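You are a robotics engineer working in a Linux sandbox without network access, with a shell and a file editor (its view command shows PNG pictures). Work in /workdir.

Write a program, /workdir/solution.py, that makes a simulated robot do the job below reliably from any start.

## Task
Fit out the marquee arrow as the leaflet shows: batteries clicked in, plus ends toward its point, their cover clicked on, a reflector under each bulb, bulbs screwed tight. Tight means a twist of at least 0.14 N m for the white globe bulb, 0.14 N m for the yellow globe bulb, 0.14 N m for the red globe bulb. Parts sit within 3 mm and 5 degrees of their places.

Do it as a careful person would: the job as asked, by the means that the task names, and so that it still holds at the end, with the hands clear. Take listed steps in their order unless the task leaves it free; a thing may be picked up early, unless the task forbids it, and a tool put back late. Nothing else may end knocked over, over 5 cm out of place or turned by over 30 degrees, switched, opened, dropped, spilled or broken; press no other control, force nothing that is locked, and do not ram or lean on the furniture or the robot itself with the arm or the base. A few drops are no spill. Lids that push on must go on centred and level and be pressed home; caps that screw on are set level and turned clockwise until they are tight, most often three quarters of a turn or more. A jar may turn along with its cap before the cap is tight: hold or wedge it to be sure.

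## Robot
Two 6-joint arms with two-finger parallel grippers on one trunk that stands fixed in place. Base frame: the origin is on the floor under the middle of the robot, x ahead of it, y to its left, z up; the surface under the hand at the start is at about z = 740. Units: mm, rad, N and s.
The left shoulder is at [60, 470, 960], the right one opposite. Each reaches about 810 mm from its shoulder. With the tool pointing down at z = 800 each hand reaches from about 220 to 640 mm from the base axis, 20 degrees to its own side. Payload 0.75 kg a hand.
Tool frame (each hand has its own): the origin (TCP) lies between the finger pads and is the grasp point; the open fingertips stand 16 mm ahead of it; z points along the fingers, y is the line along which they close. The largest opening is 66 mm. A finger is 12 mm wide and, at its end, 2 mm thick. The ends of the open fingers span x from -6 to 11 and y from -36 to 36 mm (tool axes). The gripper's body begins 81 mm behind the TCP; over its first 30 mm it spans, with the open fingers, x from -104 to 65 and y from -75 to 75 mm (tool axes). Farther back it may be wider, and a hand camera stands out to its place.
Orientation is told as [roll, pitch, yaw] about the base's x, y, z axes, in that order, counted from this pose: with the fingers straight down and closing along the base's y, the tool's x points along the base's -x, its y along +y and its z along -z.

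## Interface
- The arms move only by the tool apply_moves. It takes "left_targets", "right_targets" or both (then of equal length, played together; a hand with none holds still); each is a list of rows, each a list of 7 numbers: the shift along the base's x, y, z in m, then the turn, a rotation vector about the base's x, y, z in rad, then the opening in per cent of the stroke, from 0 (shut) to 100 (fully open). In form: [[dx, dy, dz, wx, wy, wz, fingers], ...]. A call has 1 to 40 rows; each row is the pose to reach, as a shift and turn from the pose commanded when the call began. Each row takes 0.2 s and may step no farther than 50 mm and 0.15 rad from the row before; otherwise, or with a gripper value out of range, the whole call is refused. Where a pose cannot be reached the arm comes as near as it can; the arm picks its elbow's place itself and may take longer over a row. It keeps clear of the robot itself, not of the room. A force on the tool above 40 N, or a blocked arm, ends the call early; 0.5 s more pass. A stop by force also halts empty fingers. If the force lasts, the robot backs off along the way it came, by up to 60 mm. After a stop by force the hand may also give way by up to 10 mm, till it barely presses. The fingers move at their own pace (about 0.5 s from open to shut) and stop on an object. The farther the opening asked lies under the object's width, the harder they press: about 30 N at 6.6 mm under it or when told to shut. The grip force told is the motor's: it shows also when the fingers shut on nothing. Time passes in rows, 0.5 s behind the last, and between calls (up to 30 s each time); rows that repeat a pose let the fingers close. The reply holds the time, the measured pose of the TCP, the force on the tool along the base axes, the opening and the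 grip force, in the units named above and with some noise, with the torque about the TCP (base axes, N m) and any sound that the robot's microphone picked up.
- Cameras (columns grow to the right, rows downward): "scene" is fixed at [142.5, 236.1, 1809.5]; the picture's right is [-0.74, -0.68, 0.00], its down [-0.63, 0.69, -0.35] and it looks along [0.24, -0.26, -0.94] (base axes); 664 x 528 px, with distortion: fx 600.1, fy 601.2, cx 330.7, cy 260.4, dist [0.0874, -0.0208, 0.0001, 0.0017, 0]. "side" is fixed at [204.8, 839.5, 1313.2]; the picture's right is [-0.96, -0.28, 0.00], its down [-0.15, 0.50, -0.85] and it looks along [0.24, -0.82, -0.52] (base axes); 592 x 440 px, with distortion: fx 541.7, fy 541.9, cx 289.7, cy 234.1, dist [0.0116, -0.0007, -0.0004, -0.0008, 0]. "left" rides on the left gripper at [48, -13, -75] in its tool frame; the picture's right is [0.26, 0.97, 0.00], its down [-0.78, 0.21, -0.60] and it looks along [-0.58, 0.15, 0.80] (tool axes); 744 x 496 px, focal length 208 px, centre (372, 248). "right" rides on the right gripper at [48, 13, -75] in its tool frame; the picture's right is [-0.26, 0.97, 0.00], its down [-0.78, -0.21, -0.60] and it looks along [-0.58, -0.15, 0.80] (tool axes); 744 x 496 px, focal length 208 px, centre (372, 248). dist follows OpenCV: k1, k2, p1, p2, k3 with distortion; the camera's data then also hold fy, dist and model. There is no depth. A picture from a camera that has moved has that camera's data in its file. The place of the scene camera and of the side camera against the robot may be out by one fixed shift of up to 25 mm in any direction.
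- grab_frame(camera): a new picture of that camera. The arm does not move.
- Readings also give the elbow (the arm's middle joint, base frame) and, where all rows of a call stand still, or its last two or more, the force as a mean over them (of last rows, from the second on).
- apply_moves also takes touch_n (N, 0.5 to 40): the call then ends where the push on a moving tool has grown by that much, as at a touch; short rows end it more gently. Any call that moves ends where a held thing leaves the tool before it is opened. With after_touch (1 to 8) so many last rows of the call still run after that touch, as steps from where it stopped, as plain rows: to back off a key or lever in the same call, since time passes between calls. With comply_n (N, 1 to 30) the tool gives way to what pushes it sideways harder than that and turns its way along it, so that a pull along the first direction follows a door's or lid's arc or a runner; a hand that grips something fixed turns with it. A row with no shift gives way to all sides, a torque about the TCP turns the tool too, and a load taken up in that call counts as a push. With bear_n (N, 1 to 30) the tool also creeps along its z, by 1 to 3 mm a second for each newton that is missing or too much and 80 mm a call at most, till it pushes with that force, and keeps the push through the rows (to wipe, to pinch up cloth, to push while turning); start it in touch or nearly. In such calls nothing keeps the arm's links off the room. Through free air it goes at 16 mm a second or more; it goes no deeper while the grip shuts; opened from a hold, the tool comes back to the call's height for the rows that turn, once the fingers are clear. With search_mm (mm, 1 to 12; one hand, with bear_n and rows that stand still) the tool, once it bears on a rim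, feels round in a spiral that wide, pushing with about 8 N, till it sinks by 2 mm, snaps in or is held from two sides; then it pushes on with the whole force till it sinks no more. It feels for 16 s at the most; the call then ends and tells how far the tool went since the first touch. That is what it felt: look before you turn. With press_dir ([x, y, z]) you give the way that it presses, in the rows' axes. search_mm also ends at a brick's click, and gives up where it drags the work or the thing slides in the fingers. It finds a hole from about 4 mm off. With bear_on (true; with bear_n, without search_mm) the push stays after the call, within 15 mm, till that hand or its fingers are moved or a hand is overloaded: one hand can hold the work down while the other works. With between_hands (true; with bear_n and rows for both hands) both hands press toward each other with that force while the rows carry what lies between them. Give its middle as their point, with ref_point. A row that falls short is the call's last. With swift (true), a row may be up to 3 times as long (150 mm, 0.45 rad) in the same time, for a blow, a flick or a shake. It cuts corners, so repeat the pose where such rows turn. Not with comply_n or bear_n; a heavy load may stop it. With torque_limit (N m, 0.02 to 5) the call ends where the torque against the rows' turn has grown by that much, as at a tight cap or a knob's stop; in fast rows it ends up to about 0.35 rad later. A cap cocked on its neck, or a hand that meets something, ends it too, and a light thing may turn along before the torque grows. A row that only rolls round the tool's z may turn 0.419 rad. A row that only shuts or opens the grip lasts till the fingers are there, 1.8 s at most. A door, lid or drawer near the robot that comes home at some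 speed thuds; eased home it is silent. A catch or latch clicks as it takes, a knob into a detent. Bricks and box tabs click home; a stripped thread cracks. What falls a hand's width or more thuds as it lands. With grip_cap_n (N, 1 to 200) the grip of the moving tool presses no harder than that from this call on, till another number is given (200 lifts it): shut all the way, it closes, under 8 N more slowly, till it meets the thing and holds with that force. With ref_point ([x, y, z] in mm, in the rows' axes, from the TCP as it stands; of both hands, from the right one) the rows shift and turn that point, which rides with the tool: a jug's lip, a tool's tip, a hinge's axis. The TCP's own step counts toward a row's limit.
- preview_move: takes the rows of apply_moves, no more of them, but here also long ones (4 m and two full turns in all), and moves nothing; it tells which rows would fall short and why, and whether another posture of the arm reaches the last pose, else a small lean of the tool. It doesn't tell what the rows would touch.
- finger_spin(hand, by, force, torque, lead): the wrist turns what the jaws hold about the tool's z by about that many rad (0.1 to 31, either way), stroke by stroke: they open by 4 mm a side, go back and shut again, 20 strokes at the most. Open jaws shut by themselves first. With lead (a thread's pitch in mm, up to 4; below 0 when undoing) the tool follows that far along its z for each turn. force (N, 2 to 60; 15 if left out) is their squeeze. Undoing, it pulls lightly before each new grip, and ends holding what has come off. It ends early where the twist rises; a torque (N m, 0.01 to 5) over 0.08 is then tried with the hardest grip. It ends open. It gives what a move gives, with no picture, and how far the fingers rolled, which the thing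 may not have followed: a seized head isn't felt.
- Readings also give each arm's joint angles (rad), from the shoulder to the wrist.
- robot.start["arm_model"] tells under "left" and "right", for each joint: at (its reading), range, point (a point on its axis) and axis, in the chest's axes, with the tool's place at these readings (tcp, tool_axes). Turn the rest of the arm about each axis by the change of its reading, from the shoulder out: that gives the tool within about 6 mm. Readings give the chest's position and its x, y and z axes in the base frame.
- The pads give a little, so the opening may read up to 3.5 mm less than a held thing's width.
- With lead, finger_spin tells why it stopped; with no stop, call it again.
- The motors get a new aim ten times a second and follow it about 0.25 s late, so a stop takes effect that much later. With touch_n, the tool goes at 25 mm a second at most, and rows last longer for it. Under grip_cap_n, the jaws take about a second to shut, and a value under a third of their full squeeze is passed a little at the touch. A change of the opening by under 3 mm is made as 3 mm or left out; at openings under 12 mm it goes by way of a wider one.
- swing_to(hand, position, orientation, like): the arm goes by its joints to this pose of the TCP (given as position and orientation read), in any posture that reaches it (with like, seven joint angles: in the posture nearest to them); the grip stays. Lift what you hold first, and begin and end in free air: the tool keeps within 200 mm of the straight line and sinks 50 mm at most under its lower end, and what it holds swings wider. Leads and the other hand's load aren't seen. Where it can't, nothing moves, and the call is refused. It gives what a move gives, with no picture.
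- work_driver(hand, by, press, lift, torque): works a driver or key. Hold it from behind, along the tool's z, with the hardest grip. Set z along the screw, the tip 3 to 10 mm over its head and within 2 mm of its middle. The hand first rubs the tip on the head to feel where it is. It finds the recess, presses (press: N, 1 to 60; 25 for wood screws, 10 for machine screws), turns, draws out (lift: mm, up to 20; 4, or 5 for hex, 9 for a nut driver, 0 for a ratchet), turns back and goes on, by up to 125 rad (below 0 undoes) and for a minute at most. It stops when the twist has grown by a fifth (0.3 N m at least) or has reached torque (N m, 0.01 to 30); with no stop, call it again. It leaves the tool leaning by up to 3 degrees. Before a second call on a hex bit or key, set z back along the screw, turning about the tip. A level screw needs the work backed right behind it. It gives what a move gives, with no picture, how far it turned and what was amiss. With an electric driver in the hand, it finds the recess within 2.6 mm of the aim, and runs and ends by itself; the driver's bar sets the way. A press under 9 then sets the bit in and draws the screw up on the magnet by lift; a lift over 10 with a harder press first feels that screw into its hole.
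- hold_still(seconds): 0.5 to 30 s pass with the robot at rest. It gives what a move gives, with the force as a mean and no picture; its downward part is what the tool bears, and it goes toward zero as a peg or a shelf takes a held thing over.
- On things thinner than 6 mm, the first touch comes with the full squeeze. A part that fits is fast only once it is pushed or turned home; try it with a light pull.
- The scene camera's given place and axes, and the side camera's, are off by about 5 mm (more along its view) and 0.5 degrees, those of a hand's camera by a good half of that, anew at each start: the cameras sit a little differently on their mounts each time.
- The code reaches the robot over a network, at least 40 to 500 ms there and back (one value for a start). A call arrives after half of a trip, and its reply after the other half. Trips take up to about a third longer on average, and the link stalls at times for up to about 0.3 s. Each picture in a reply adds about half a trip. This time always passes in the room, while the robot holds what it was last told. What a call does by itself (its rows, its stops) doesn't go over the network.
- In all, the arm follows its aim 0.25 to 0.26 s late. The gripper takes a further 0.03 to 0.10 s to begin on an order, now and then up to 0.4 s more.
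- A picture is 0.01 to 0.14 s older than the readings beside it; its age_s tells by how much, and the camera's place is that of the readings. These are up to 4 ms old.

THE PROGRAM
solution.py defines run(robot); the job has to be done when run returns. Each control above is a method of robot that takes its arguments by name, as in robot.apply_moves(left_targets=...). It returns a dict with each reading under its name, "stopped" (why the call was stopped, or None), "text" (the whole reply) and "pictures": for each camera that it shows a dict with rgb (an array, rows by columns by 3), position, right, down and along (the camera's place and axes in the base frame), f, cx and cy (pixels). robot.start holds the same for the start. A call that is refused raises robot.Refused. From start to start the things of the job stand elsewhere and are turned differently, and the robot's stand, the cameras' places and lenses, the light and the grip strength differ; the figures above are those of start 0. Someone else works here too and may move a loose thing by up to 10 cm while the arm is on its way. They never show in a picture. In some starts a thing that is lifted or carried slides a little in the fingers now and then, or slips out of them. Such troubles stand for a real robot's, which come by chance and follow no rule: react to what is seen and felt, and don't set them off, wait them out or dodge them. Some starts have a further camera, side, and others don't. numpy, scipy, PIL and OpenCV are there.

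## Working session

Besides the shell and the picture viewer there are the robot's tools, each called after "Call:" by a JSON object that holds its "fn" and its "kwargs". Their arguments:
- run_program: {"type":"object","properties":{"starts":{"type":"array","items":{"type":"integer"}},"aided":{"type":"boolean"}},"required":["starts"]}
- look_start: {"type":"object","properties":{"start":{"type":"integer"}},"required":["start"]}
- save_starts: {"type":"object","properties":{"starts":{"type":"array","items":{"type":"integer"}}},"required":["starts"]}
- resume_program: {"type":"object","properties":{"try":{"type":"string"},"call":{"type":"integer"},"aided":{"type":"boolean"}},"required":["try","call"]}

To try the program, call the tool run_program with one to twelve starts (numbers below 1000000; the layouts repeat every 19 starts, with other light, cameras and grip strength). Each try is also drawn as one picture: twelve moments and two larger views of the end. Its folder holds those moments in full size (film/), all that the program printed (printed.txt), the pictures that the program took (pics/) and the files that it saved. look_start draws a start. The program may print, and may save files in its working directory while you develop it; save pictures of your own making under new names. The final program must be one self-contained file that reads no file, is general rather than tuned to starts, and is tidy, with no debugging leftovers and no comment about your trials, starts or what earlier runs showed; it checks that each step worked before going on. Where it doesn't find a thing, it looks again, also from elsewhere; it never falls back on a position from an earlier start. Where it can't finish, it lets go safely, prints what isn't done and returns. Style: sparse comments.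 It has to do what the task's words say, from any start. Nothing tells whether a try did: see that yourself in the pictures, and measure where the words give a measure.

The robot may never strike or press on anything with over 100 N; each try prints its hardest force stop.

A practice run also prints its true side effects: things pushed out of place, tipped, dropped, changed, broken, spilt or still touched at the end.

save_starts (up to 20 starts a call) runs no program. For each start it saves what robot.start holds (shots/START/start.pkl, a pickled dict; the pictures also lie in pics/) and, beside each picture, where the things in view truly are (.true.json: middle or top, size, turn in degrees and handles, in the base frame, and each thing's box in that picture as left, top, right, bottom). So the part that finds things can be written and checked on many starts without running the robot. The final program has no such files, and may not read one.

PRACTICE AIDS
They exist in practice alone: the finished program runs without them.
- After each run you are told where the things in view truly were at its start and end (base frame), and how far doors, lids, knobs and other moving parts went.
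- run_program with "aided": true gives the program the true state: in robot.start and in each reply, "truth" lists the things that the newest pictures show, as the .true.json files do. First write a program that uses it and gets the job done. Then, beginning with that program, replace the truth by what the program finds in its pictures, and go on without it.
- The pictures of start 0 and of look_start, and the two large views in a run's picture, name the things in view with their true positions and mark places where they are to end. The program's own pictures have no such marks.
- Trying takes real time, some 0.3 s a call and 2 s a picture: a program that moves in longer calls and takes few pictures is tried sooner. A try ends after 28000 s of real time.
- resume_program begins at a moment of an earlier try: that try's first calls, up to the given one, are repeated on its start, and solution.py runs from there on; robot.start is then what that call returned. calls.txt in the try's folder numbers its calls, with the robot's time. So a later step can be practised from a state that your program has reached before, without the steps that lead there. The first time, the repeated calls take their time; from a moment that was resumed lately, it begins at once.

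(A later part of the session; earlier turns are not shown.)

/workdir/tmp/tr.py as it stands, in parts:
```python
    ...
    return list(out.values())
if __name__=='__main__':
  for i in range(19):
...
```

View /workdir/tmp/a.png

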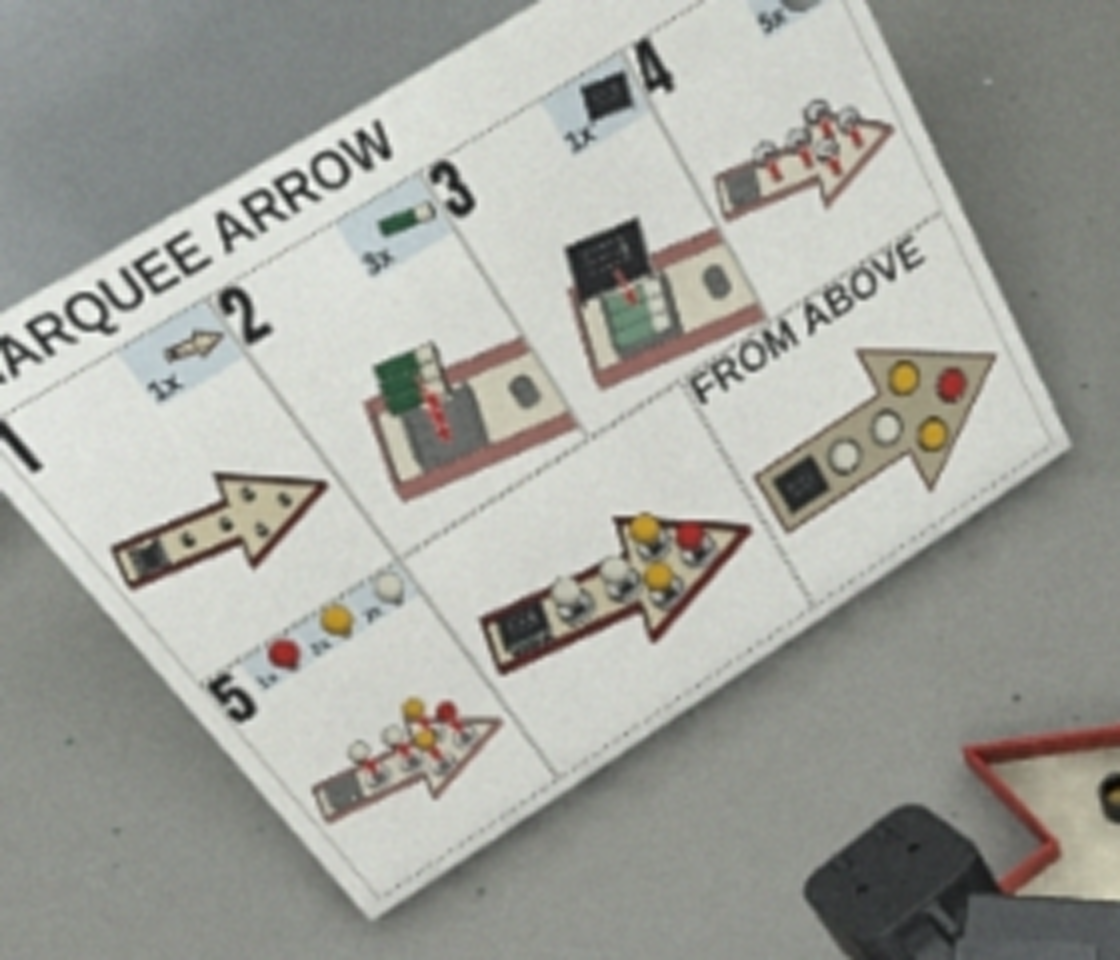

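```bash
cd /workdir; cat > solution.py <<'E'
import numpy as np, time, pickle, os, sys
from scipy.spatial.transform import Rotation as Rot
R0=np.diag([-1.,1,-1])
def pose(r,h):
    return np.array(r[h+'_position']), Rot.from_euler('xyz',r[h+'_orientation']).as_matrix()@R0
def run(robot):
    print(os.getcwd(), [a for a in dir(robot) if not a.startswith('_')])
    print(robot.start.keys())
    r=robot.start
    log=[]
    def go(h,p,R,w=100,**k):
        nonlocal r
        p0,Rc=pose(r,h)
        d=np.array(p)-p0; rv=Rot.from_matrix(R@Rc.T).as_rotvec()
        n=int(max(np.linalg.norm(d)/30,np.linalg.norm(rv)/0.12,1))+1
        rows=[list(d*(i+1)/n/1000)+list(rv*(i+1)/n)+[w] for i in range(n)]
        t=time.time()
        r=robot.apply_moves(**{h+'_targets':rows},**k)
        print('GO',h,p,n,time.time()-t,list(r.get('pictures',{}).keys()))
        print(r['text'])
    def pic(c):
        t=time.time()
        q=robot.grab_frame(camera=c)
        print('PIC',c,time.time()-t,q.keys(),list(q['pictures'].keys()))
        log.append(q)
    go('left',[400,100,900],R0)
    print(r.keys())
    pic('left')
    print(log[-1]['text'])
    go('left',[500,100,830],R0)
    pic('left')
    go('left',[500,100,800],R0,50)
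    pic('left')
    go('left',[500,100,800],R0,0)
    pic('left')
    go('left',[372,316,800],R0,100)
    pic('left')
    go('left',[457,317,790],R0,100)
    pic('left')
    go('right',[400,-355,810],R0,100)
    pic('right')
    go('right',[488,-315,850],R0,100)
    pic('right')
    pic('scene');pic('side')
    pickle.dump(log,open('log.pkl','wb'))
E
```

```text
(no output)
```

Call:
{"fn": "run_program", "kwargs": {"starts": [0], "aided": true}}

```text
start 0: the program ran to its end; ended at 23 s after 18 calls; force stops 0; side effects: none; picture: runs/002_start0/film.png
truly, at the start (base frame, mm): red marquee arrow middle [523.0, -23.0, 752.0], turned -95.0 degrees; silver reflector middle [457.0, 395.0, 752.0], turned 90.0 degrees; silver reflector middle [457.0, 317.0, 752.0], turned 90.0 degrees; silver reflector middle [458.0, 239.0, 752.0], turned 90.0 degrees; silver reflector middle [573.0, 343.0, 752.0], turned 12.0 degrees; silver reflector middle [587.0, 251.0, 752.0], turned -27.0 degrees; green battery middle [372.0, 386.0, 751.0], turned -90.0 degrees; green battery middle [372.0, 316.0, 751.0], turned 90.0 degrees; green battery middle [373.0, 246.0, 751.0], turned -90.0 degrees; battery cover middle [401.0, -355.0, 754.0], turned -90.0 degrees; white globe bulb middle [488.0, -395.0, 775.0], turned 90.0 degrees; white globe bulb middle [690.0, -273.0, 755.0], turned 143.0 degrees; yellow globe bulb middle [578.0, -429.0, 775.0], turned 90.0 degrees; yellow globe bulb middle [488.0, -315.0, 775.0], turned 90.0 degrees; red globe bulb middle [578.0, -355.0, 775.0], turned 90.0 degrees; bulb tray middle [488.0, -355.0, 749.0], turned -90.0 degrees
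truly, at the end (base frame, mm): red marquee arrow middle [523.0, -23.0, 752.0], turned -95.0 degrees; silver reflector middle [457.0, 395.0, 752.0], turned 90.0 degrees; silver reflector middle [457.0, 317.0, 752.0], turned 90.0 degrees; silver reflector middle [458.0, 239.0, 752.0], turned 90.0 degrees; silver reflector middle [573.0, 343.0, 752.0], turned 12.0 degrees; silver reflector middle [587.0, 251.0, 752.0], turned -27.0 degrees; green battery middle [372.0, 386.0, 751.0], turned -90.0 degrees; green battery middle [372.0, 316.0, 751.0], turned 90.0 degrees; green battery middle [373.0, 246.0, 751.0], turned -90.0 degrees; battery cover middle [401.0, -355.0, 754.0], turned -90.0 degrees; white globe bulb middle [488.0, -395.0, 775.0], turned 90.0 degrees; white globe bulb middle [690.0, -273.0, 755.0], turned 143.0 degrees; yellow globe bulb middle [578.0, -429.0, 775.0], turned 90.0 degrees; yellow globe bulb middle [488.0, -315.0, 775.0], turned 90.0 degrees; red globe bulb middle [578.0, -355.0, 775.0], turned 90.0 degrees; reflector tray middle [482.0, 317.0, 746.0], turned -90.0 degrees
 0.003]
right_wrist_force: [1.6, 1.9, 1.0]
right_torque: [-0.03, 0.05, -0.02]
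right_width: 66.0
right_grasp_force: 0.1
right_joint angles: [0.548, 0.216, 0.0, 1.407, -0.003, 1.539, 0.545]
right_elbow: [164.9, -406.0, 1239.9]
left joints allow a turn about the tool's z of: [3.316, -2.618]
chest position: [-0.2, 0.1, 959.9]
chest axes: [[1.0, 0.0, 0.0], [0.0, 1.0, 0.0], [0.0, 0.0, 1.0]]
PIC left 0.7920987606048584 dict_keys(['stopped', 'text', 'taken', 'truth', 'pictures']) ['left']
GO right [400, -355, 810] 8 1.356607437133789 []
time_s: 17.9
left_position: [454.0, 319.1, 791.7]
left_orientation: [-0.009, -0.004, 0.003]
left_wrist_force: [-5.3, 1.6, 0.7]
left_torque: [0.01, -0.11, 0.03]
left_width: 65.8
left_grasp_force: 0.1
left_joint angles: [0.363, 0.51, 0.0, 1.798, 0.009, 0.829, 0.358]
left_elbow: [245.1, 400.0, 1192.9]
right_position: [399.8, -354.0, 817.4]
right_orientation: [0.009, -0.012, 0.002]
right_wrist_force: [-0.3, -0.2, 2.5]
right_torque: [-0.02, 0.02, 0.0]
right_width: 66.0
right_grasp_force: 0.0
right_joint angles: [0.326, 0.297, 0.0, 2.061, 0.005, 0.77, 0.319]
right_elbow: [196.9, -424.1, 1230.0]
right joints allow a turn about the tool's z of: [2.618, -3.316]
chest position: [-0.2, 0.1, 959.9]
chest axes: [[1.0, 0.0, 0.0], [0.0, 1.0, 0.0], [0.0, 0.0, 1.0]]
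PIC right 0.9536783695220947 dict_keys(['stopped', 'text', 'taken', 'truth', 'pictures']) ['right']
GO right [488, -315, 850] 4 1.245154857635498 []
time_s: 20.4
left_position: [454.4, 319.0, 791.8]
left_orientation: [-0.009, -0.005, 0.003]
left_wrist_force: [-5.1, 0.9, 1.5]
left_torque: [0.04, -0.07, 0.07]
left_width: 65.8
left_grasp_force: 0.0
left_joint angles: [0.363, 0.51, 0.0, 1.798, 0.01, 0.829, 0.358]
left_elbow: [245.1, 400.0, 1192.9]
right_position: [482.8, -319.7, 841.0]
right_orientation: [-0.002, 0.011, -0.004]
right_wrist_force: [-7.0, -3.0, 1.0]
right_torque: [0.05, -0.03, 0.03]
right_width: 66.0
right_grasp_force: 0.0
right_joint angles: [0.34, 0.492, 0.0, 1.623, 0.002, 1.037, 0.342]
right_elbow: [243.0, -405.0, 1196.0]
right joints allow a turn about the tool's z of: [2.618, -3.316]
chest position: [-0.2, 0.1, 959.9]
chest axes: [[1.0, 0.0, 0.0], [0.0, 1.0, 0.0], [0.0, 0.0, 1.0]]
PIC right 0.7521562576293945 dict_keys(['stopped', 'text', 'taken', 'truth', 'pictures']) ['right']
PIC scene 1.21187162399292 dict_keys(['stopped', 'text', 'taken', 'truth', 'pictures']) ['scene']
PIC side 1.002265214920044 dict_keys(['stopped', 'text', 'taken', 'truth', 'pictures']) ['side']
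```

```bash
cd /workdir; ls -R runs | head -60; head -c 1500 runs/002_start0/printed.txt; grep -E "^(GO|PIC|time_s|left_position|left_orient|left_wrist)" runs/002_start0/printed.txt | head -40; cat runs/002_start0/calls.txt | cut -c1-200
```

```text
runs:
002_start0

runs/002_start0:
calls.txt
film
film.png
log.pkl
pics
printed.txt
solution.py

runs/002_start0/film:
00_0s.png
01_0s.png
02_5s.png
03_5s.png
04_12s.png
05_12s.png
06_18s.png
07_18s.png
08_22s.png
09_22s.png
10_23s.png
11_23s.png

runs/002_start0/pics:
000_left.json
000_left.png
000_right.json
000_right.png
000_scene.json
000_scene.png
000_side.json
000_side.png
002_left.json
002_left.png
004_left.json
004_left.png
007_left.json
007_left.png
009_left.json
009_left.png
012_left.json
012_left.png
014_left.json
014_left.png
017_right.json
017_right.png
019_right.json
019_right.png
020_scene.json
020_scene.png
021_side.json
021_side.png
/workdir/runs/002_start0 ['Refused', 'start']
dict_keys(['stopped', 'text', 'time_s', 'left_position', 'left_orientation', 'left_wrist_force', 'left_torque', 'left_width', 'left_grasp_force', 'left_joint angles', 'left_elbow', 'right_position', 'right_orientation', 'right_wrist_force', 'right_torque', 'right_width', 'right_grasp_force', 'right_joint angles', 'right_elbow', 'chest position', 'chest axes', 'truth', 'pictures', 'arm_model'])
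GO left [400, 100, 900] 5 1.1946730613708496 []
time_s: 1.8
left_position: [396.0, 99.7, 905.7]
left_orientation: [-0.009, -0.005, 0.0]
left_wrist_force: [-1.8, 0.3, 1.8]
left_torque: [-0.02, 0.03, 0.07]
left_width: 66.0
left_grasp_force: 0.0
left_joint angles: [0.833, 0.555, 0.0, 1.279, 0.003, 1.299, 0.831]
left_elbow: [200.1, 315.9, 1184.0]
right_position: [417.7, -252.3, 1024.4]
right_orientation: [-0.011, 0.014, 0.004]
right_wrist_force: [1.1, 0.4, 0.2]
right_torque: [0.07, -0.05, 0.01]
right_width: 66.0
right_grasp_force: 0.1
right_joint angles: [0.548, 0.216, 0.0, 1.408, -0.002, 1.534, 0.543]
right_elbow: [164.9, -406.0, 1239.9]
left joints allow a turn about the tool's z of: [3.84, -2.094]
chest position: [-0.2, 0.1, 959.9]
chest axes: [[1.0, 0.0, 0.0], [0.0, 1.0, 0.0], [0.0, 0.0, 1.0]]
dict_keys(['stopped', 'text', 'time_s', 'left_position', 'left_orientation', 'left_wrist_force', 'left_torque', 'left_width', 'left_grasp_force', 'left_joint angles', 'left_elbow', 'right_position', 'right_orientation', 'right_wrist_force', 'right_torqGO left [400, 100, 900] 5 1.1946730613708496 []
time_s: 1.8
left_position: [396.0, 99.7, 905.7]
left_orientation: [-0.009, -0.005, 0.0]
left_wrist_force: [-1.8, 0.3, 1.8]
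PIC left 0.9606132507324219 dict_keys(['stopped', 'text', 'taken', 'truth', 'pictures']) ['left']
GO left [500, 100, 830] 5 1.4156594276428223 []
time_s: 4.5
left_position: [498.5, 102.4, 821.8]
left_orientation: [0.007, 0.012, 0.002]
left_wrist_force: [-10.6, 8.7, -0.1]
PIC left 0.9438810348510742 dict_keys(['stopped', 'text', 'taken', 'truth', 'pictures']) ['left']
GO left [500, 100, 800] 2 1.2402396202087402 []
time_s: 6.7
left_position: [504.4, 98.9, 807.0]
left_orientation: [-0.007, -0.009, 0.0]
left_wrist_force: [1.4, -0.6, 2.1]
PIC left 0.9132277965545654 dict_keys(['stopped', 'text', 'taken', 'truth', 'pictures']) ['left']
GO left [500, 100, 800] 2 1.1632680892944336 []
time_s: 8.8
left_position: [500.5, 101.9, 795.4]
left_orientation: [0.002, 0.002, 0.0]
left_wrist_force: [3.1, -2.2, 1.4]
PIC left 0.9212167263031006 dict_keys(['stopped', 'text', 'taken', 'truth', 'pictures']) ['left']
GO left [372, 316, 800] 9 1.6283490657806396 []
time_s: 12.4
left_position: [369.1, 312.5, 802.3]
left_orientation: [0.002, 0.01, -0.004]
left_wrist_force: [5.0, -1.8, -2.9]
PIC left 1.0002102851867676 dict_keys(['stopped', 'text', 'taken', 'truth', 'pictures']) ['left']
GO left [457, 317, 790] 3 0.9925739765167236 []
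time_s: 14.7
left_position: [452.5, 319.6, 792.0]
left_orientation: [-0.009, -0.004, 0.002]
left_wrist_force: [-6.0, 1.4, 2.0]
PIC left 0.7920987606048584 dict_keys(['stopped', 'text', 'taken', 'truth', 'pictures']) ['left']
GO right [400, -355, 810] 8 1.356607437133789 []
time_s: 17.9
left_position: [454.0, 319.1, 791.7]
left_orientation: [-0.009, -0.004, 0.003]
1 1.8 s apply_moves
2 2.3 s grab_frame
3 4.5 s apply_moves
4 5.0 s grab_frame
5 6.7 s apply_moves
6 7.1 s grab_frame
7 8.8 s apply_moves
8 9.3 s grab_frame
9 12.4 s apply_moves
10 12.9 s grab_frame
11 14.7 s apply_moves
12 15.1 s grab_frame
13 17.9 s apply_moves
14 18.4 s grab_frame
15 20.4 s apply_moves
16 20.8 s grab_frame
17 21.6 s grab_frame
18 22.3 s grab_frame
```

```bash
cd /workdir; cat > tmp/mont.py <<'E'
import cv2,sys,numpy as np
def mont(files,out,cols=2,scale=1.0,crop=None,label=True):
    ims=[]
    for f in files:
        im=cv2.imread(f) if isinstance(f,str) else f
        if crop: im=im[crop[1]:crop[3],crop[0]:crop[2]]
        if scale!=1: im=cv2.resize(im,None,fx=scale,fy=scale,interpolation=cv2.INTER_CUBIC if scale>1 else cv2.INTER_AREA)
        im=im.copy()
        if label and isinstance(f,str): cv2.putText(im,f.split('/')[-1][:-4],(4,14),0,0.5,(0,255,255),1)
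        ims.append(im)
    h=max(i.shape[0] for i in ims);w=max(i.shape[1] for i in ims)
    ims=[np.pad(i,((0,h-i.shape[0]),(0,w-i.shape[1]),(0,0))) for i in ims]
    while len(ims)%cols: ims.append(np.zeros_like(ims[0]))
    cv2.imwrite(out,np.vstack([np.hstack(ims[k:k+cols]) for k in range(0,len(ims),cols)]))
if __name__=='__main__':
    import argparse
    a=argparse.ArgumentParser();a.add_argument('f',nargs='+');a.add_argument('-c',type=int,default=2);a.add_argument('-s',type=float,default=1);a.add_argument('-r',default=None);a.add_argument('-o',default='/workdir/tmp/a.png')
    a=a.parse_args()
    mont(a.f,a.o,a.c,a.s,[int(x) for x in a.r.split(',')] if a.r else None)
E
cd runs/002_start0/pics; python3 /workdir/tmp/mont.py 002_left.png 004_left.png 007_left.png 009_left.png; python3 /workdir/tmp/mont.py 012_left.png 014_left.png 017_right.png 019_right.png -o /workdir/tmp/b.png
```

```text
(no output)
```

View /workdir/tmp/a.png

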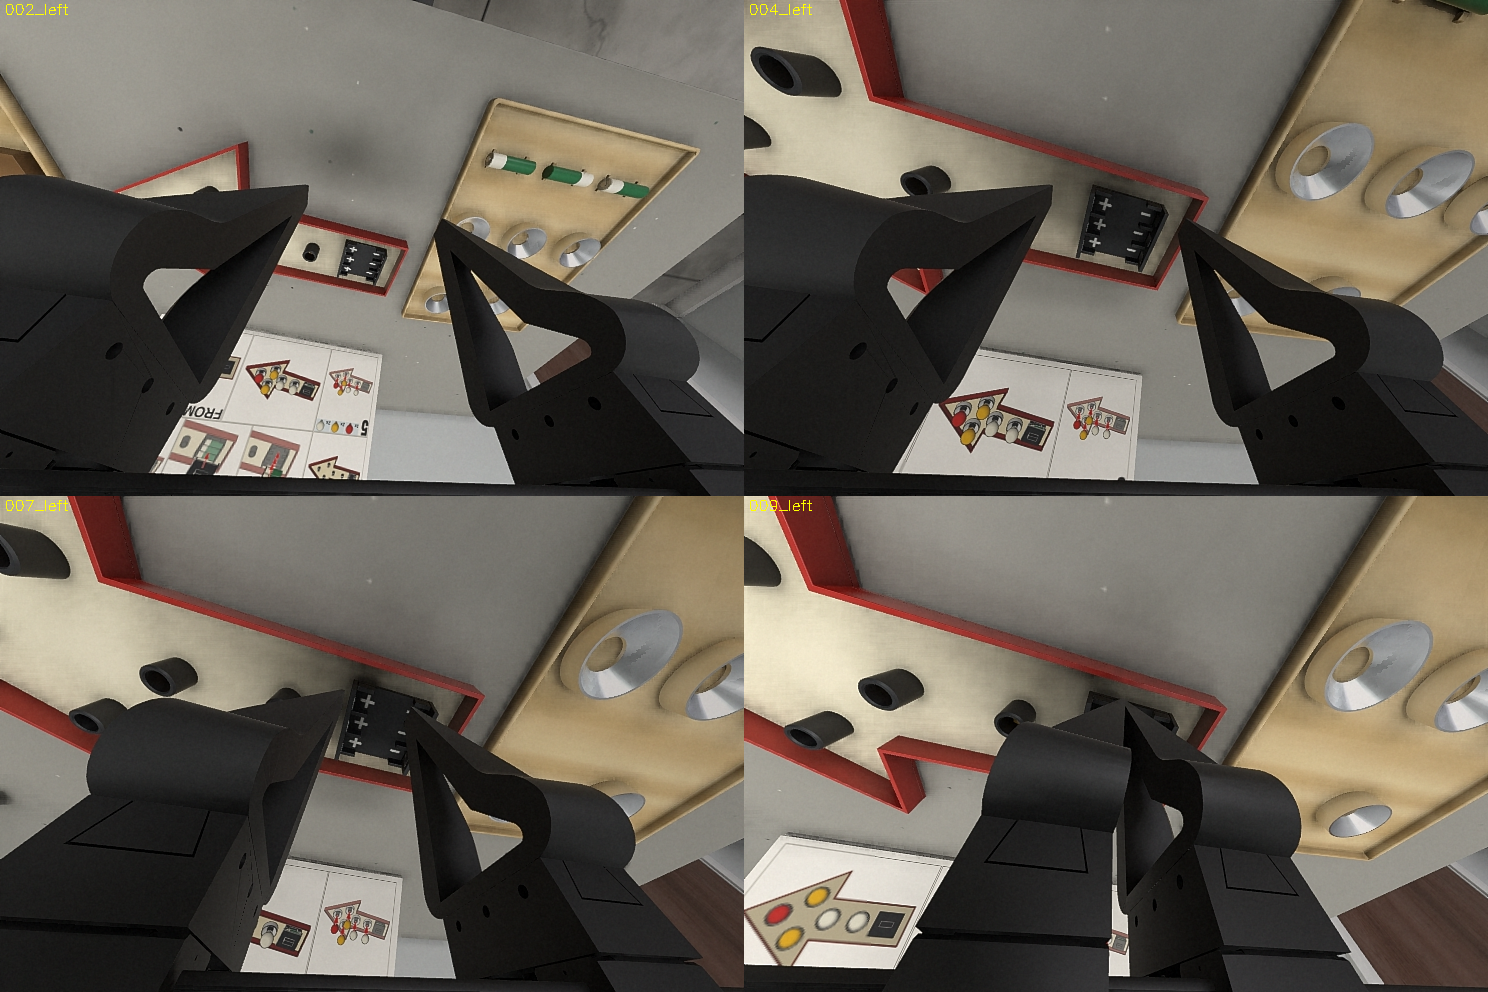

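View /workdir/tmp/b.png

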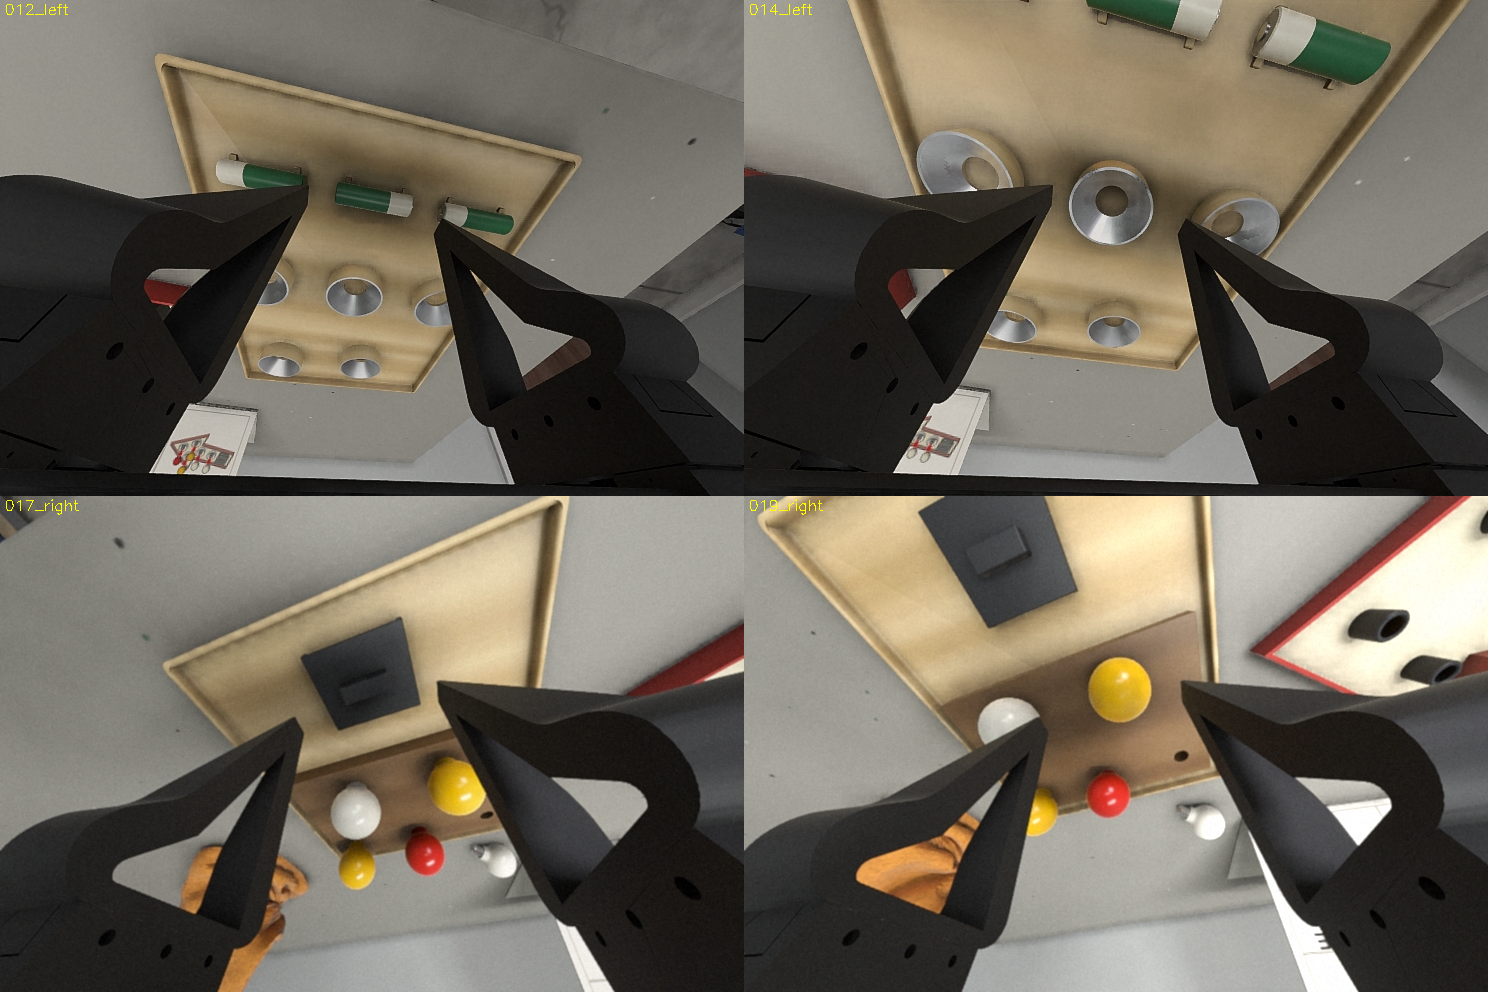

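```bash
cd /workdir; python3 -c "
import pickle
L=pickle.load(open('runs/002_start0/log.pkl','rb'))
print(L[1]['text'],L[1]['taken']); print(L[1]['truth'][:2]); print({k:v for k,v in L[1]['pictures']['left'].items() if k!='rgb'})
print([t for t in L[6]['truth'] if 'cover' in t['name']])
import cv2,numpy as np
def z(f,b,s): 
    im=cv2.imread('runs/002_start0/pics/'+f)[b[1]:b[3],b[0]:b[2]]
    im=(255*(im/255.)**0.55).astype(np.uint8)
    return cv2.resize(im,None,fx=s,fy=s,interpolation=cv2.INTER_CUBIC)
import sys; sys.path.insert(0,'tmp')
from mont import mont
mont([z('004_left.png',(320,170,440,290),6),z('007_left.png',(320,170,440,290),6),z('014_left.png',(490,0,670,100),4),z('019_right.png',(160,0,340,140),4)],'tmp/a.png')
"
```

```text
taken 
[{'name': 'red marquee arrow', 'centre': [523.0, -23.0, 752.0], 'size': [380.0, 230.0, 25.0], 'yaw': -95.0, 'tilt': 0, 'foot_top_z': [740.0, 765.0]}, {'name': 'silver reflector', 'centre': [457.0, 395.0, 752.0], 'size': [48.0, 48.0, 16.0], 'yaw': 90.0, 'tilt': 0, 'foot_top_z': [744.0, 760.0]}]
{'position': array([451.6,  89. , 897. ]), 'right': array([-0.2564,  0.9666,  0.0071]), 'down': array([0.7828, 0.2033, 0.5882]), 'along': array([ 0.5671,  0.1563, -0.8087]), 'f': 208.2, 'cx': 372.0, 'cy': 248.0, 'age_s': 0.042}
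[{'name': 'battery cover', 'centre': [401.0, -355.0, 754.0], 'size': [65.0, 57.0, 20.0], 'yaw': -90.0, 'tilt': 0, 'foot_top_z': [744.0, 764.0]}]
```

View /workdir/tmp/a.png

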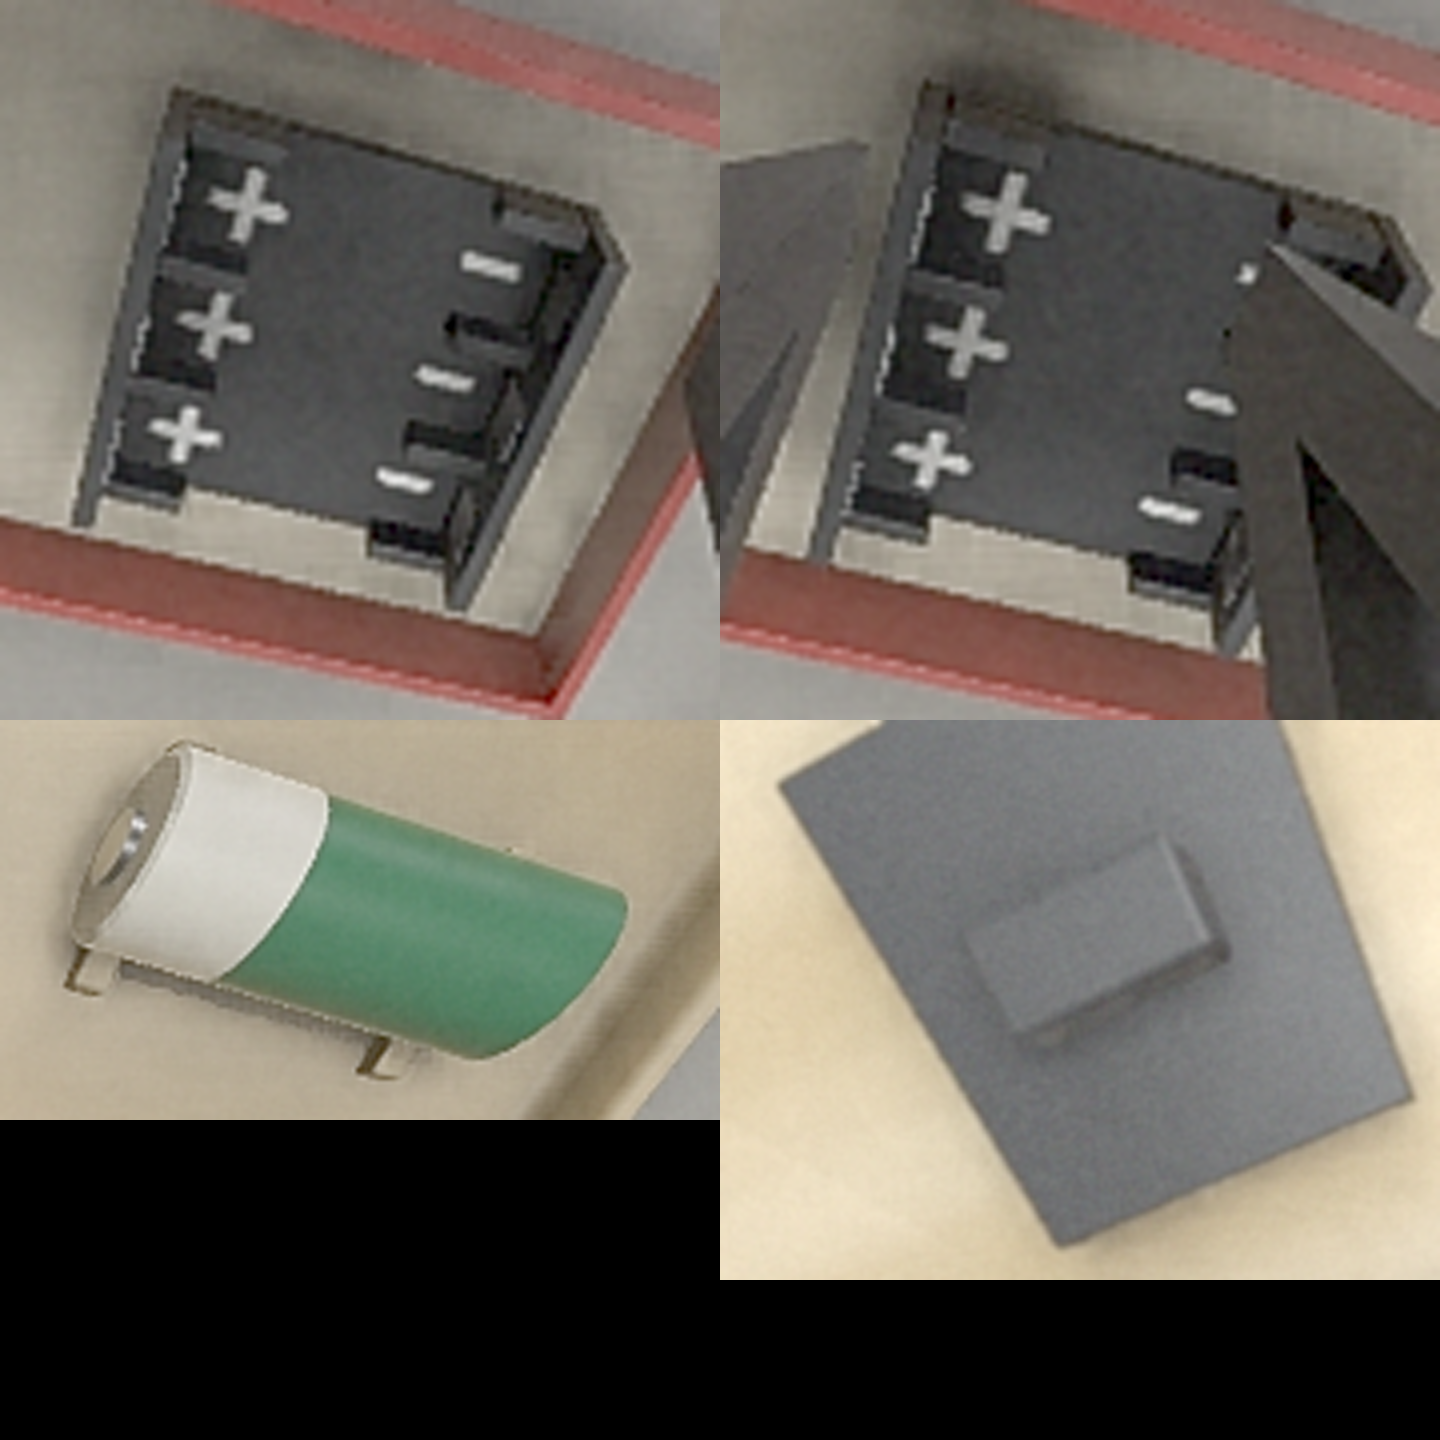

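```bash
cd /workdir; df -h . | tail -1; python3 -c "
import pickle,cv2,numpy as np,sys
sys.path.insert(0,'tmp')
from mont import mont
from scipy.spatial.transform import Rotation as Rot
R0=np.diag([-1.,1,-1])
for i in range(0,19,3):
    s=pickle.load(open(f'shots/{i}/start.pkl','rb'))
    for h in ['left','right']:
        p=s['pictures'][h]; R=np.array(s['arm_model'][h]['tool_axes']).T
        print(i,h,p['f'],p['rgb'].shape,R.T@(p['position']-s[h+'_position']), (R.T@p['along']).round(4),(R.T@p['right']).round(4), s[h+'_position'],s[h+'_orientation'],s['chest position'])
    print({k:(v if not hasattr(v,'round') else v.round(2)) for k,v in s['pictures']['scene'].items() if k in('position','f','dist')}, s['pictures']['side']['position'])
for h in ['left','right']:
    ims=np.array([cv2.imread(f'shots/{i}/pics/000_{h}.png') for i in range(19)]).astype(float)
    m=(ims.max(3)<75).mean(0)
    cv2.imwrite(f'tmp/m_{h}.png',(m*255).astype(np.uint8))
mont(['tmp/m_left.png','tmp/m_right.png','shots/10/pics/000_left.png','shots/15/pics/000_right.png'],'tmp/a.png')
"
```

```text
/dev/vda        252G  1.5G   80G   2% /
0 left 208.2 (496, 744, 3) [ 48.69619 -12.54313 -75.13929] [-0.576   0.1518  0.8031] [2.557e-01 9.668e-01 6.000e-04] [338.6, 103.6, 1021.1] [0.019, 0.012, -0.004] [-0.2, 0.1, 959.9]
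0 right 208.2 (496, 744, 3) [ 48.01498  13.2528  -75.17128] [-0.5759 -0.1536  0.803 ] [-0.2563  0.9666  0.0013] [417.0, -252.6, 1024.4] [-0.012, 0.017, 0.003] [-0.2, 0.1, 959.9]
{'position': array([ 142.5,  236.1, 1809.5]), 'f': 600.1, 'dist': array([ 0.09, -0.02,  0.  ,  0.  ,  0.  ])} [ 204.8  839.5 1313.2]
3 left 208.2 (496, 744, 3) [ 47.94367 -12.75921 -74.81225] [-0.5754  0.1508  0.8039] [0.2559 0.9668 0.0019] [409.1, 193.0, 973.5] [0.012, 0.016, -0.003] [-0.1, 0.0, 959.9]
3 right 208.2 (496, 744, 3) [ 48.49213  12.55311 -75.19808] [-0.5753 -0.1549  0.8031] [-0.2563  0.9666  0.0029] [371.7, -189.6, 1005.1] [-0.014, 0.014, 0.005] [-0.1, 0.0, 959.9]
{'position': array([ -92.1, -107.9, 2141.4]), 'f': 699.5, 'dist': array([ 0.09, -0.02,  0.  ,  0.  ,  0.  ])} [  73.   910.3 1066.8]
6 left 208.2 (496, 744, 3) [ 48.02481 -12.66142 -74.67398] [-0.577   0.1532  0.8023] [ 0.2565  0.9665 -0.    ] [406.7, 258.1, 997.6] [0.011, 0.018, -0.002] [-0.1, 0.0, 959.9]
6 right 208.2 (496, 744, 3) [ 48.02337  12.30538 -75.27956] [-0.577  -0.1523  0.8024] [-2.557e-01  9.667e-01 -2.000e-04] [277.9, -76.7, 1064.8] [-0.019, 0.012, 0.005] [-0.1, 0.0, 959.9]
{'position': array([ 487.3,  223.1, 1838.6]), 'f': 512.3, 'dist': array([ 0.09, -0.02,  0.  ,  0.  ,  0.  ])} [ 247.2 -827.5 1206.9]
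9 left 208.2 (496, 744, 3) [ 47.99813 -12.96058 -74.5934 ] [-0.577   0.1526  0.8023] [2.557e-01 9.667e-01 1.000e-04] [279.7, 75.1, 1079.8] [0.021, 0.012, -0.002] [-0.1, -0.0, 960.0]
9 right 208.2 (496, 744, 3) [ 48.47219  12.74634 -75.08533] [-0.5765 -0.1532  0.8026] [-2.566e-01  9.665e-01  2.000e-04] [349.4, -228.6, 1048.4] [-0.012, 0.016, 0.004] [-0.1, -0.0, 960.0]
{'position': array([ 181.6, -149.9, 2183.9]), 'f': 699.5, 'dist': array([ 0.09, -0.02,  0.  ,  0.  ,  0.  ])} [  83.7  765.7 1067.9]
12 left 208.2 (496, 744, 3) [ 48.40454 -12.71047 -74.60627] [-0.5768  0.1509  0.8028] [0.2545 0.9671 0.001 ] [368.9, 196.0, 979.9] [0.016, 0.017, -0.003] [0.1, -0.1, 959.9]
12 right 208.2 (496, 744, 3) [ 48.35156  12.92426 -75.10253] [-0.5765 -0.1546  0.8023] [-0.2576  0.9663  0.0012] [337.2, -105.0, 1036.2] [-0.019, 0.014, 0.005] [0.1, -0.1, 959.9]
{'position': array([ 677.2,  140.5, 1808.4]), 'f': 545.3, 'dist': array([ 0.09, -0.02,  0.  ,  0.  ,  0.  ])} [  97.  -818.7 1096.6]
15 left 208.2 (496, 744, 3) [ 48.68181 -13.32982 -74.9057 ] [-0.5765  0.1523  0.8028] [2.558e-01 9.667e-01 1.000e-04] [335.4, 112.0, 1016.1] [0.019, 0.014, -0.003] [0.0, 0.0, 960.0]
15 right 208.2 (496, 744, 3) [ 48.73385  12.95661 -75.36091] [-0.5766 -0.1529  0.8026] [-2.559e-01  9.667e-01  3.000e-04] [383.0, -163.2, 974.0] [-0.018, 0.016, 0.007] [0.0, 0.0, 960.0]
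{'position': array([ 546.5,    7.6, 1843.1]), 'f': 482.1, 'dist': array([ 0.09, -0.02,  0.  ,  0.  ,  0.  ])} [ 186.2 -833.2 1140.8]
18 left 208.2 (496, 744, 3) [ 47.98995 -12.43466 -75.08983] [-0.5764  0.1524  0.8027] [2.562e-01 9.665e-01 4.000e-04] [344.5, 77.5, 1020.0] [0.019, 0.014, -0.004] [-0.1, -0.0, 960.1]
18 right 208.2 (496, 744, 3) [ 47.68028  12.81625 -75.28038] [-0.5764 -0.1529  0.8027] [-2.555e-01  9.668e-01  7.000e-04] [372.2, -188.3, 994.2] [-0.014, 0.016, 0.004] [-0.1, -0.0, 960.1]
{'position': array([ 641.8,  -41.8, 2194.1]), 'f': 699.5, 'dist': array([ 0.09, -0.02,  0.  ,  0.  ,  0.  ])} [-9.0000e-01 -9.0290e+02  1.2028e+03]
```

View /workdir/tmp/a.png

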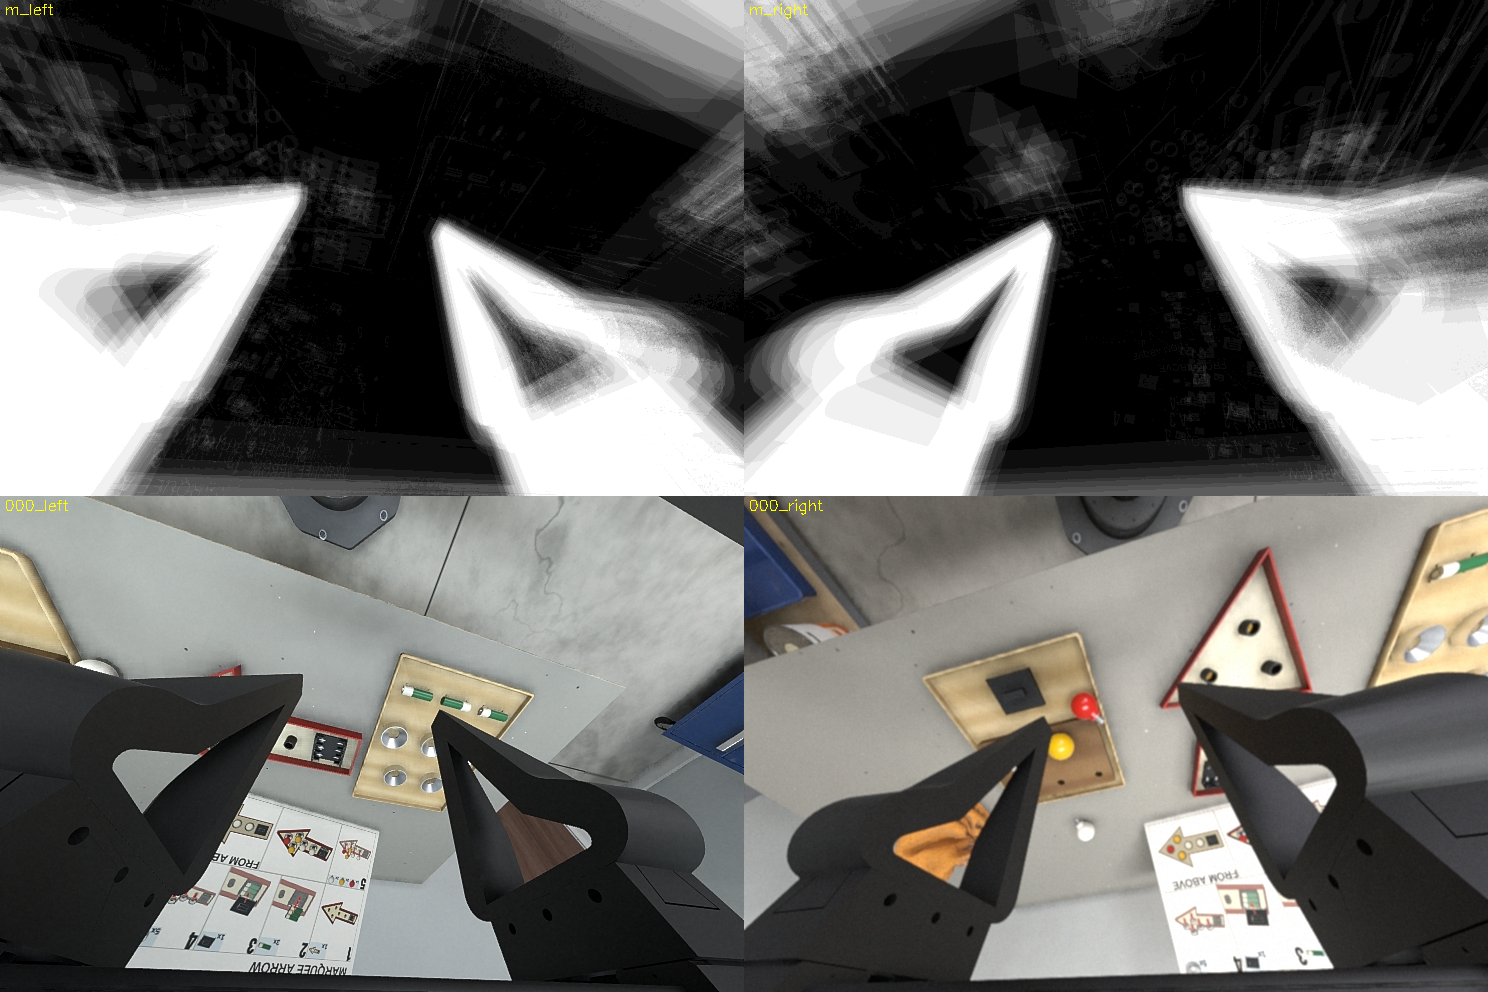

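```bash
cd /workdir; mkdir -p dev; cat > dev/kin.py <<'E'
import numpy as np
from scipy.spatial.transform import Rotation as Rot
R0=np.diag([-1.,1,-1])
def rv(v): return Rot.from_rotvec(v).as_matrix()
def lg(R): return Rot.from_matrix(R).as_rotvec()
def pose(r,h):
    return np.array(r[h+'_position'],float), Rot.from_euler('xyz',r[h+'_orientation']).as_matrix()@R0
J6=[0,1,3,4,5,6]
class Kin:
    def __init__(s,start,h):
        m=start['arm_model'][h]
        s.q0=np.array(m['at'])[J6]; s.P=np.array(m['point'])[J6]+[0,0,960]
        A=np.array(m['axis'])[J6]; s.A=A/np.linalg.norm(A,axis=1)[:,None]
        s.p=np.array(m['tcp'])+[0,0,960]; U,_,V=np.linalg.svd(np.array(m['tool_axes']).T); s.R=U@V
        s.lim=np.array(m['range'])[J6]
    def fk(s,q,full=False):
        R=np.eye(3);t=np.zeros(3);P=[];A=[];Rs=[]
        for i in range(6):
            P.append(R@s.P[i]+t);A.append(R@s.A[i])
            Ri=rv(s.A[i]*(q[i]-s.q0[i])); t=R@(s.P[i]-Ri@s.P[i])+t; R=R@Ri; Rs.append(R)
        p=R@s.p+t
        if full: return p,R@s.R,np.array(P),np.array(A)
        return p,R@s.R
    def jac(s,q):
        p,R,P,A=s.fk(q,True)
        return np.vstack([np.cross(A,p-P).T,A.T])
    def ik(s,p,R,q):
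        q=np.array(q,float)
        for i in range(60):
            pp,RR=s.fk(q); e=np.r_[p-pp,200*lg(R@RR.T)]
            if np.abs(e).max()<1e-3: break
            J=s.jac(q); J[3:]*=200
            d=np.linalg.solve(J.T@J+np.eye(6)*4,J.T@e); q+=d*min(1,0.4/np.abs(d).max())
        return q,np.abs(e).max()
E
cat > solution.py <<'E'
import sys,pickle,cv2,os
sys.path.insert(0,'/workdir/dev')
from kin import *
def run(robot):
    r=robot.start; log=[]
    C={h:[pose(r,h)[0],R0.copy()] for h in ('left','right')}
    K={h:Kin(r,h) for h in C}
    def send(h,poses,w,tag):
        p0,Rc=C[h]
        rows=[list((p-p0)/1000)+list(lg(R@Rc.T))+[w] for p,R in poses]
        r=robot.apply_moves(**{h+'_targets':rows})
        C[h]=list(poses[-1])
        if r['stopped']: print('STOP',r['text'])
        r.pop('truth',0)
        log.append(dict(h=h,poses=poses,w=w,r=r,tag=tag))
    def go(h,p,R,w=100,tag='go',dither=0):
        p0,Rc=C[h];p=np.array(p,float)
        d=p-p0; v=lg(R@Rc.T)
        n=int(max(np.linalg.norm(d)/40,np.linalg.norm(v)/0.14))+1
        poses=[(p0+d*(i+1)/n,rv(v*(i+1)/n)@Rc) for i in range(n)]
        send(h,poses,w,tag)
    def pic(c):
        q=robot.grab_frame(camera=c)
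        log[-1].setdefault('pics',{})[c]=q['pictures'][c]; log[-1]['truth']=q.get('truth')
    rng=np.random.default_rng(1)
    for h,sg in(('left',1),('right',-1)):
        other='right' if h=='left' else 'left'
        go(other,[350,-sg*400,1000],R0)
        sh=np.array([60,470*sg])
        k=0
        while k<36:
            p=np.array([rng.uniform(380,560),sg*rng.uniform(-60,200),rng.uniform(800,900)])
            rad=p[:2]-sh; az=np.arctan2(rad[1],rad[0])
            tilt=rng.uniform(0,0.55); a2=az+rng.uniform(-.6,.6)
            if p[2]<800+60*tilt: continue
            R=rv(np.array([np.sin(a2),-np.cos(a2),0])*tilt)@rv([0,0,az+rng.uniform(-1.3,1.3)])@R0
            wr=p-200*R[:,2]
            if np.linalg.norm(wr-[60,470*sg,960])>592: continue
            go(h,p,R,[100,100,100,60,30,0][k%6]); pic(h); k+=1
        go(h,[420,sg*150,850],R0)
        for ax in range(3):
            for s in [1]*5+[-1]*7+[1]*2:
                p=C[h][0].copy();p[ax]+=3*s
                go(h,p,R0,tag='step')
    pickle.dump(dict(log=log,start=robot.start),open('log.pkl','wb'))
E
```

```text
(no output)
```

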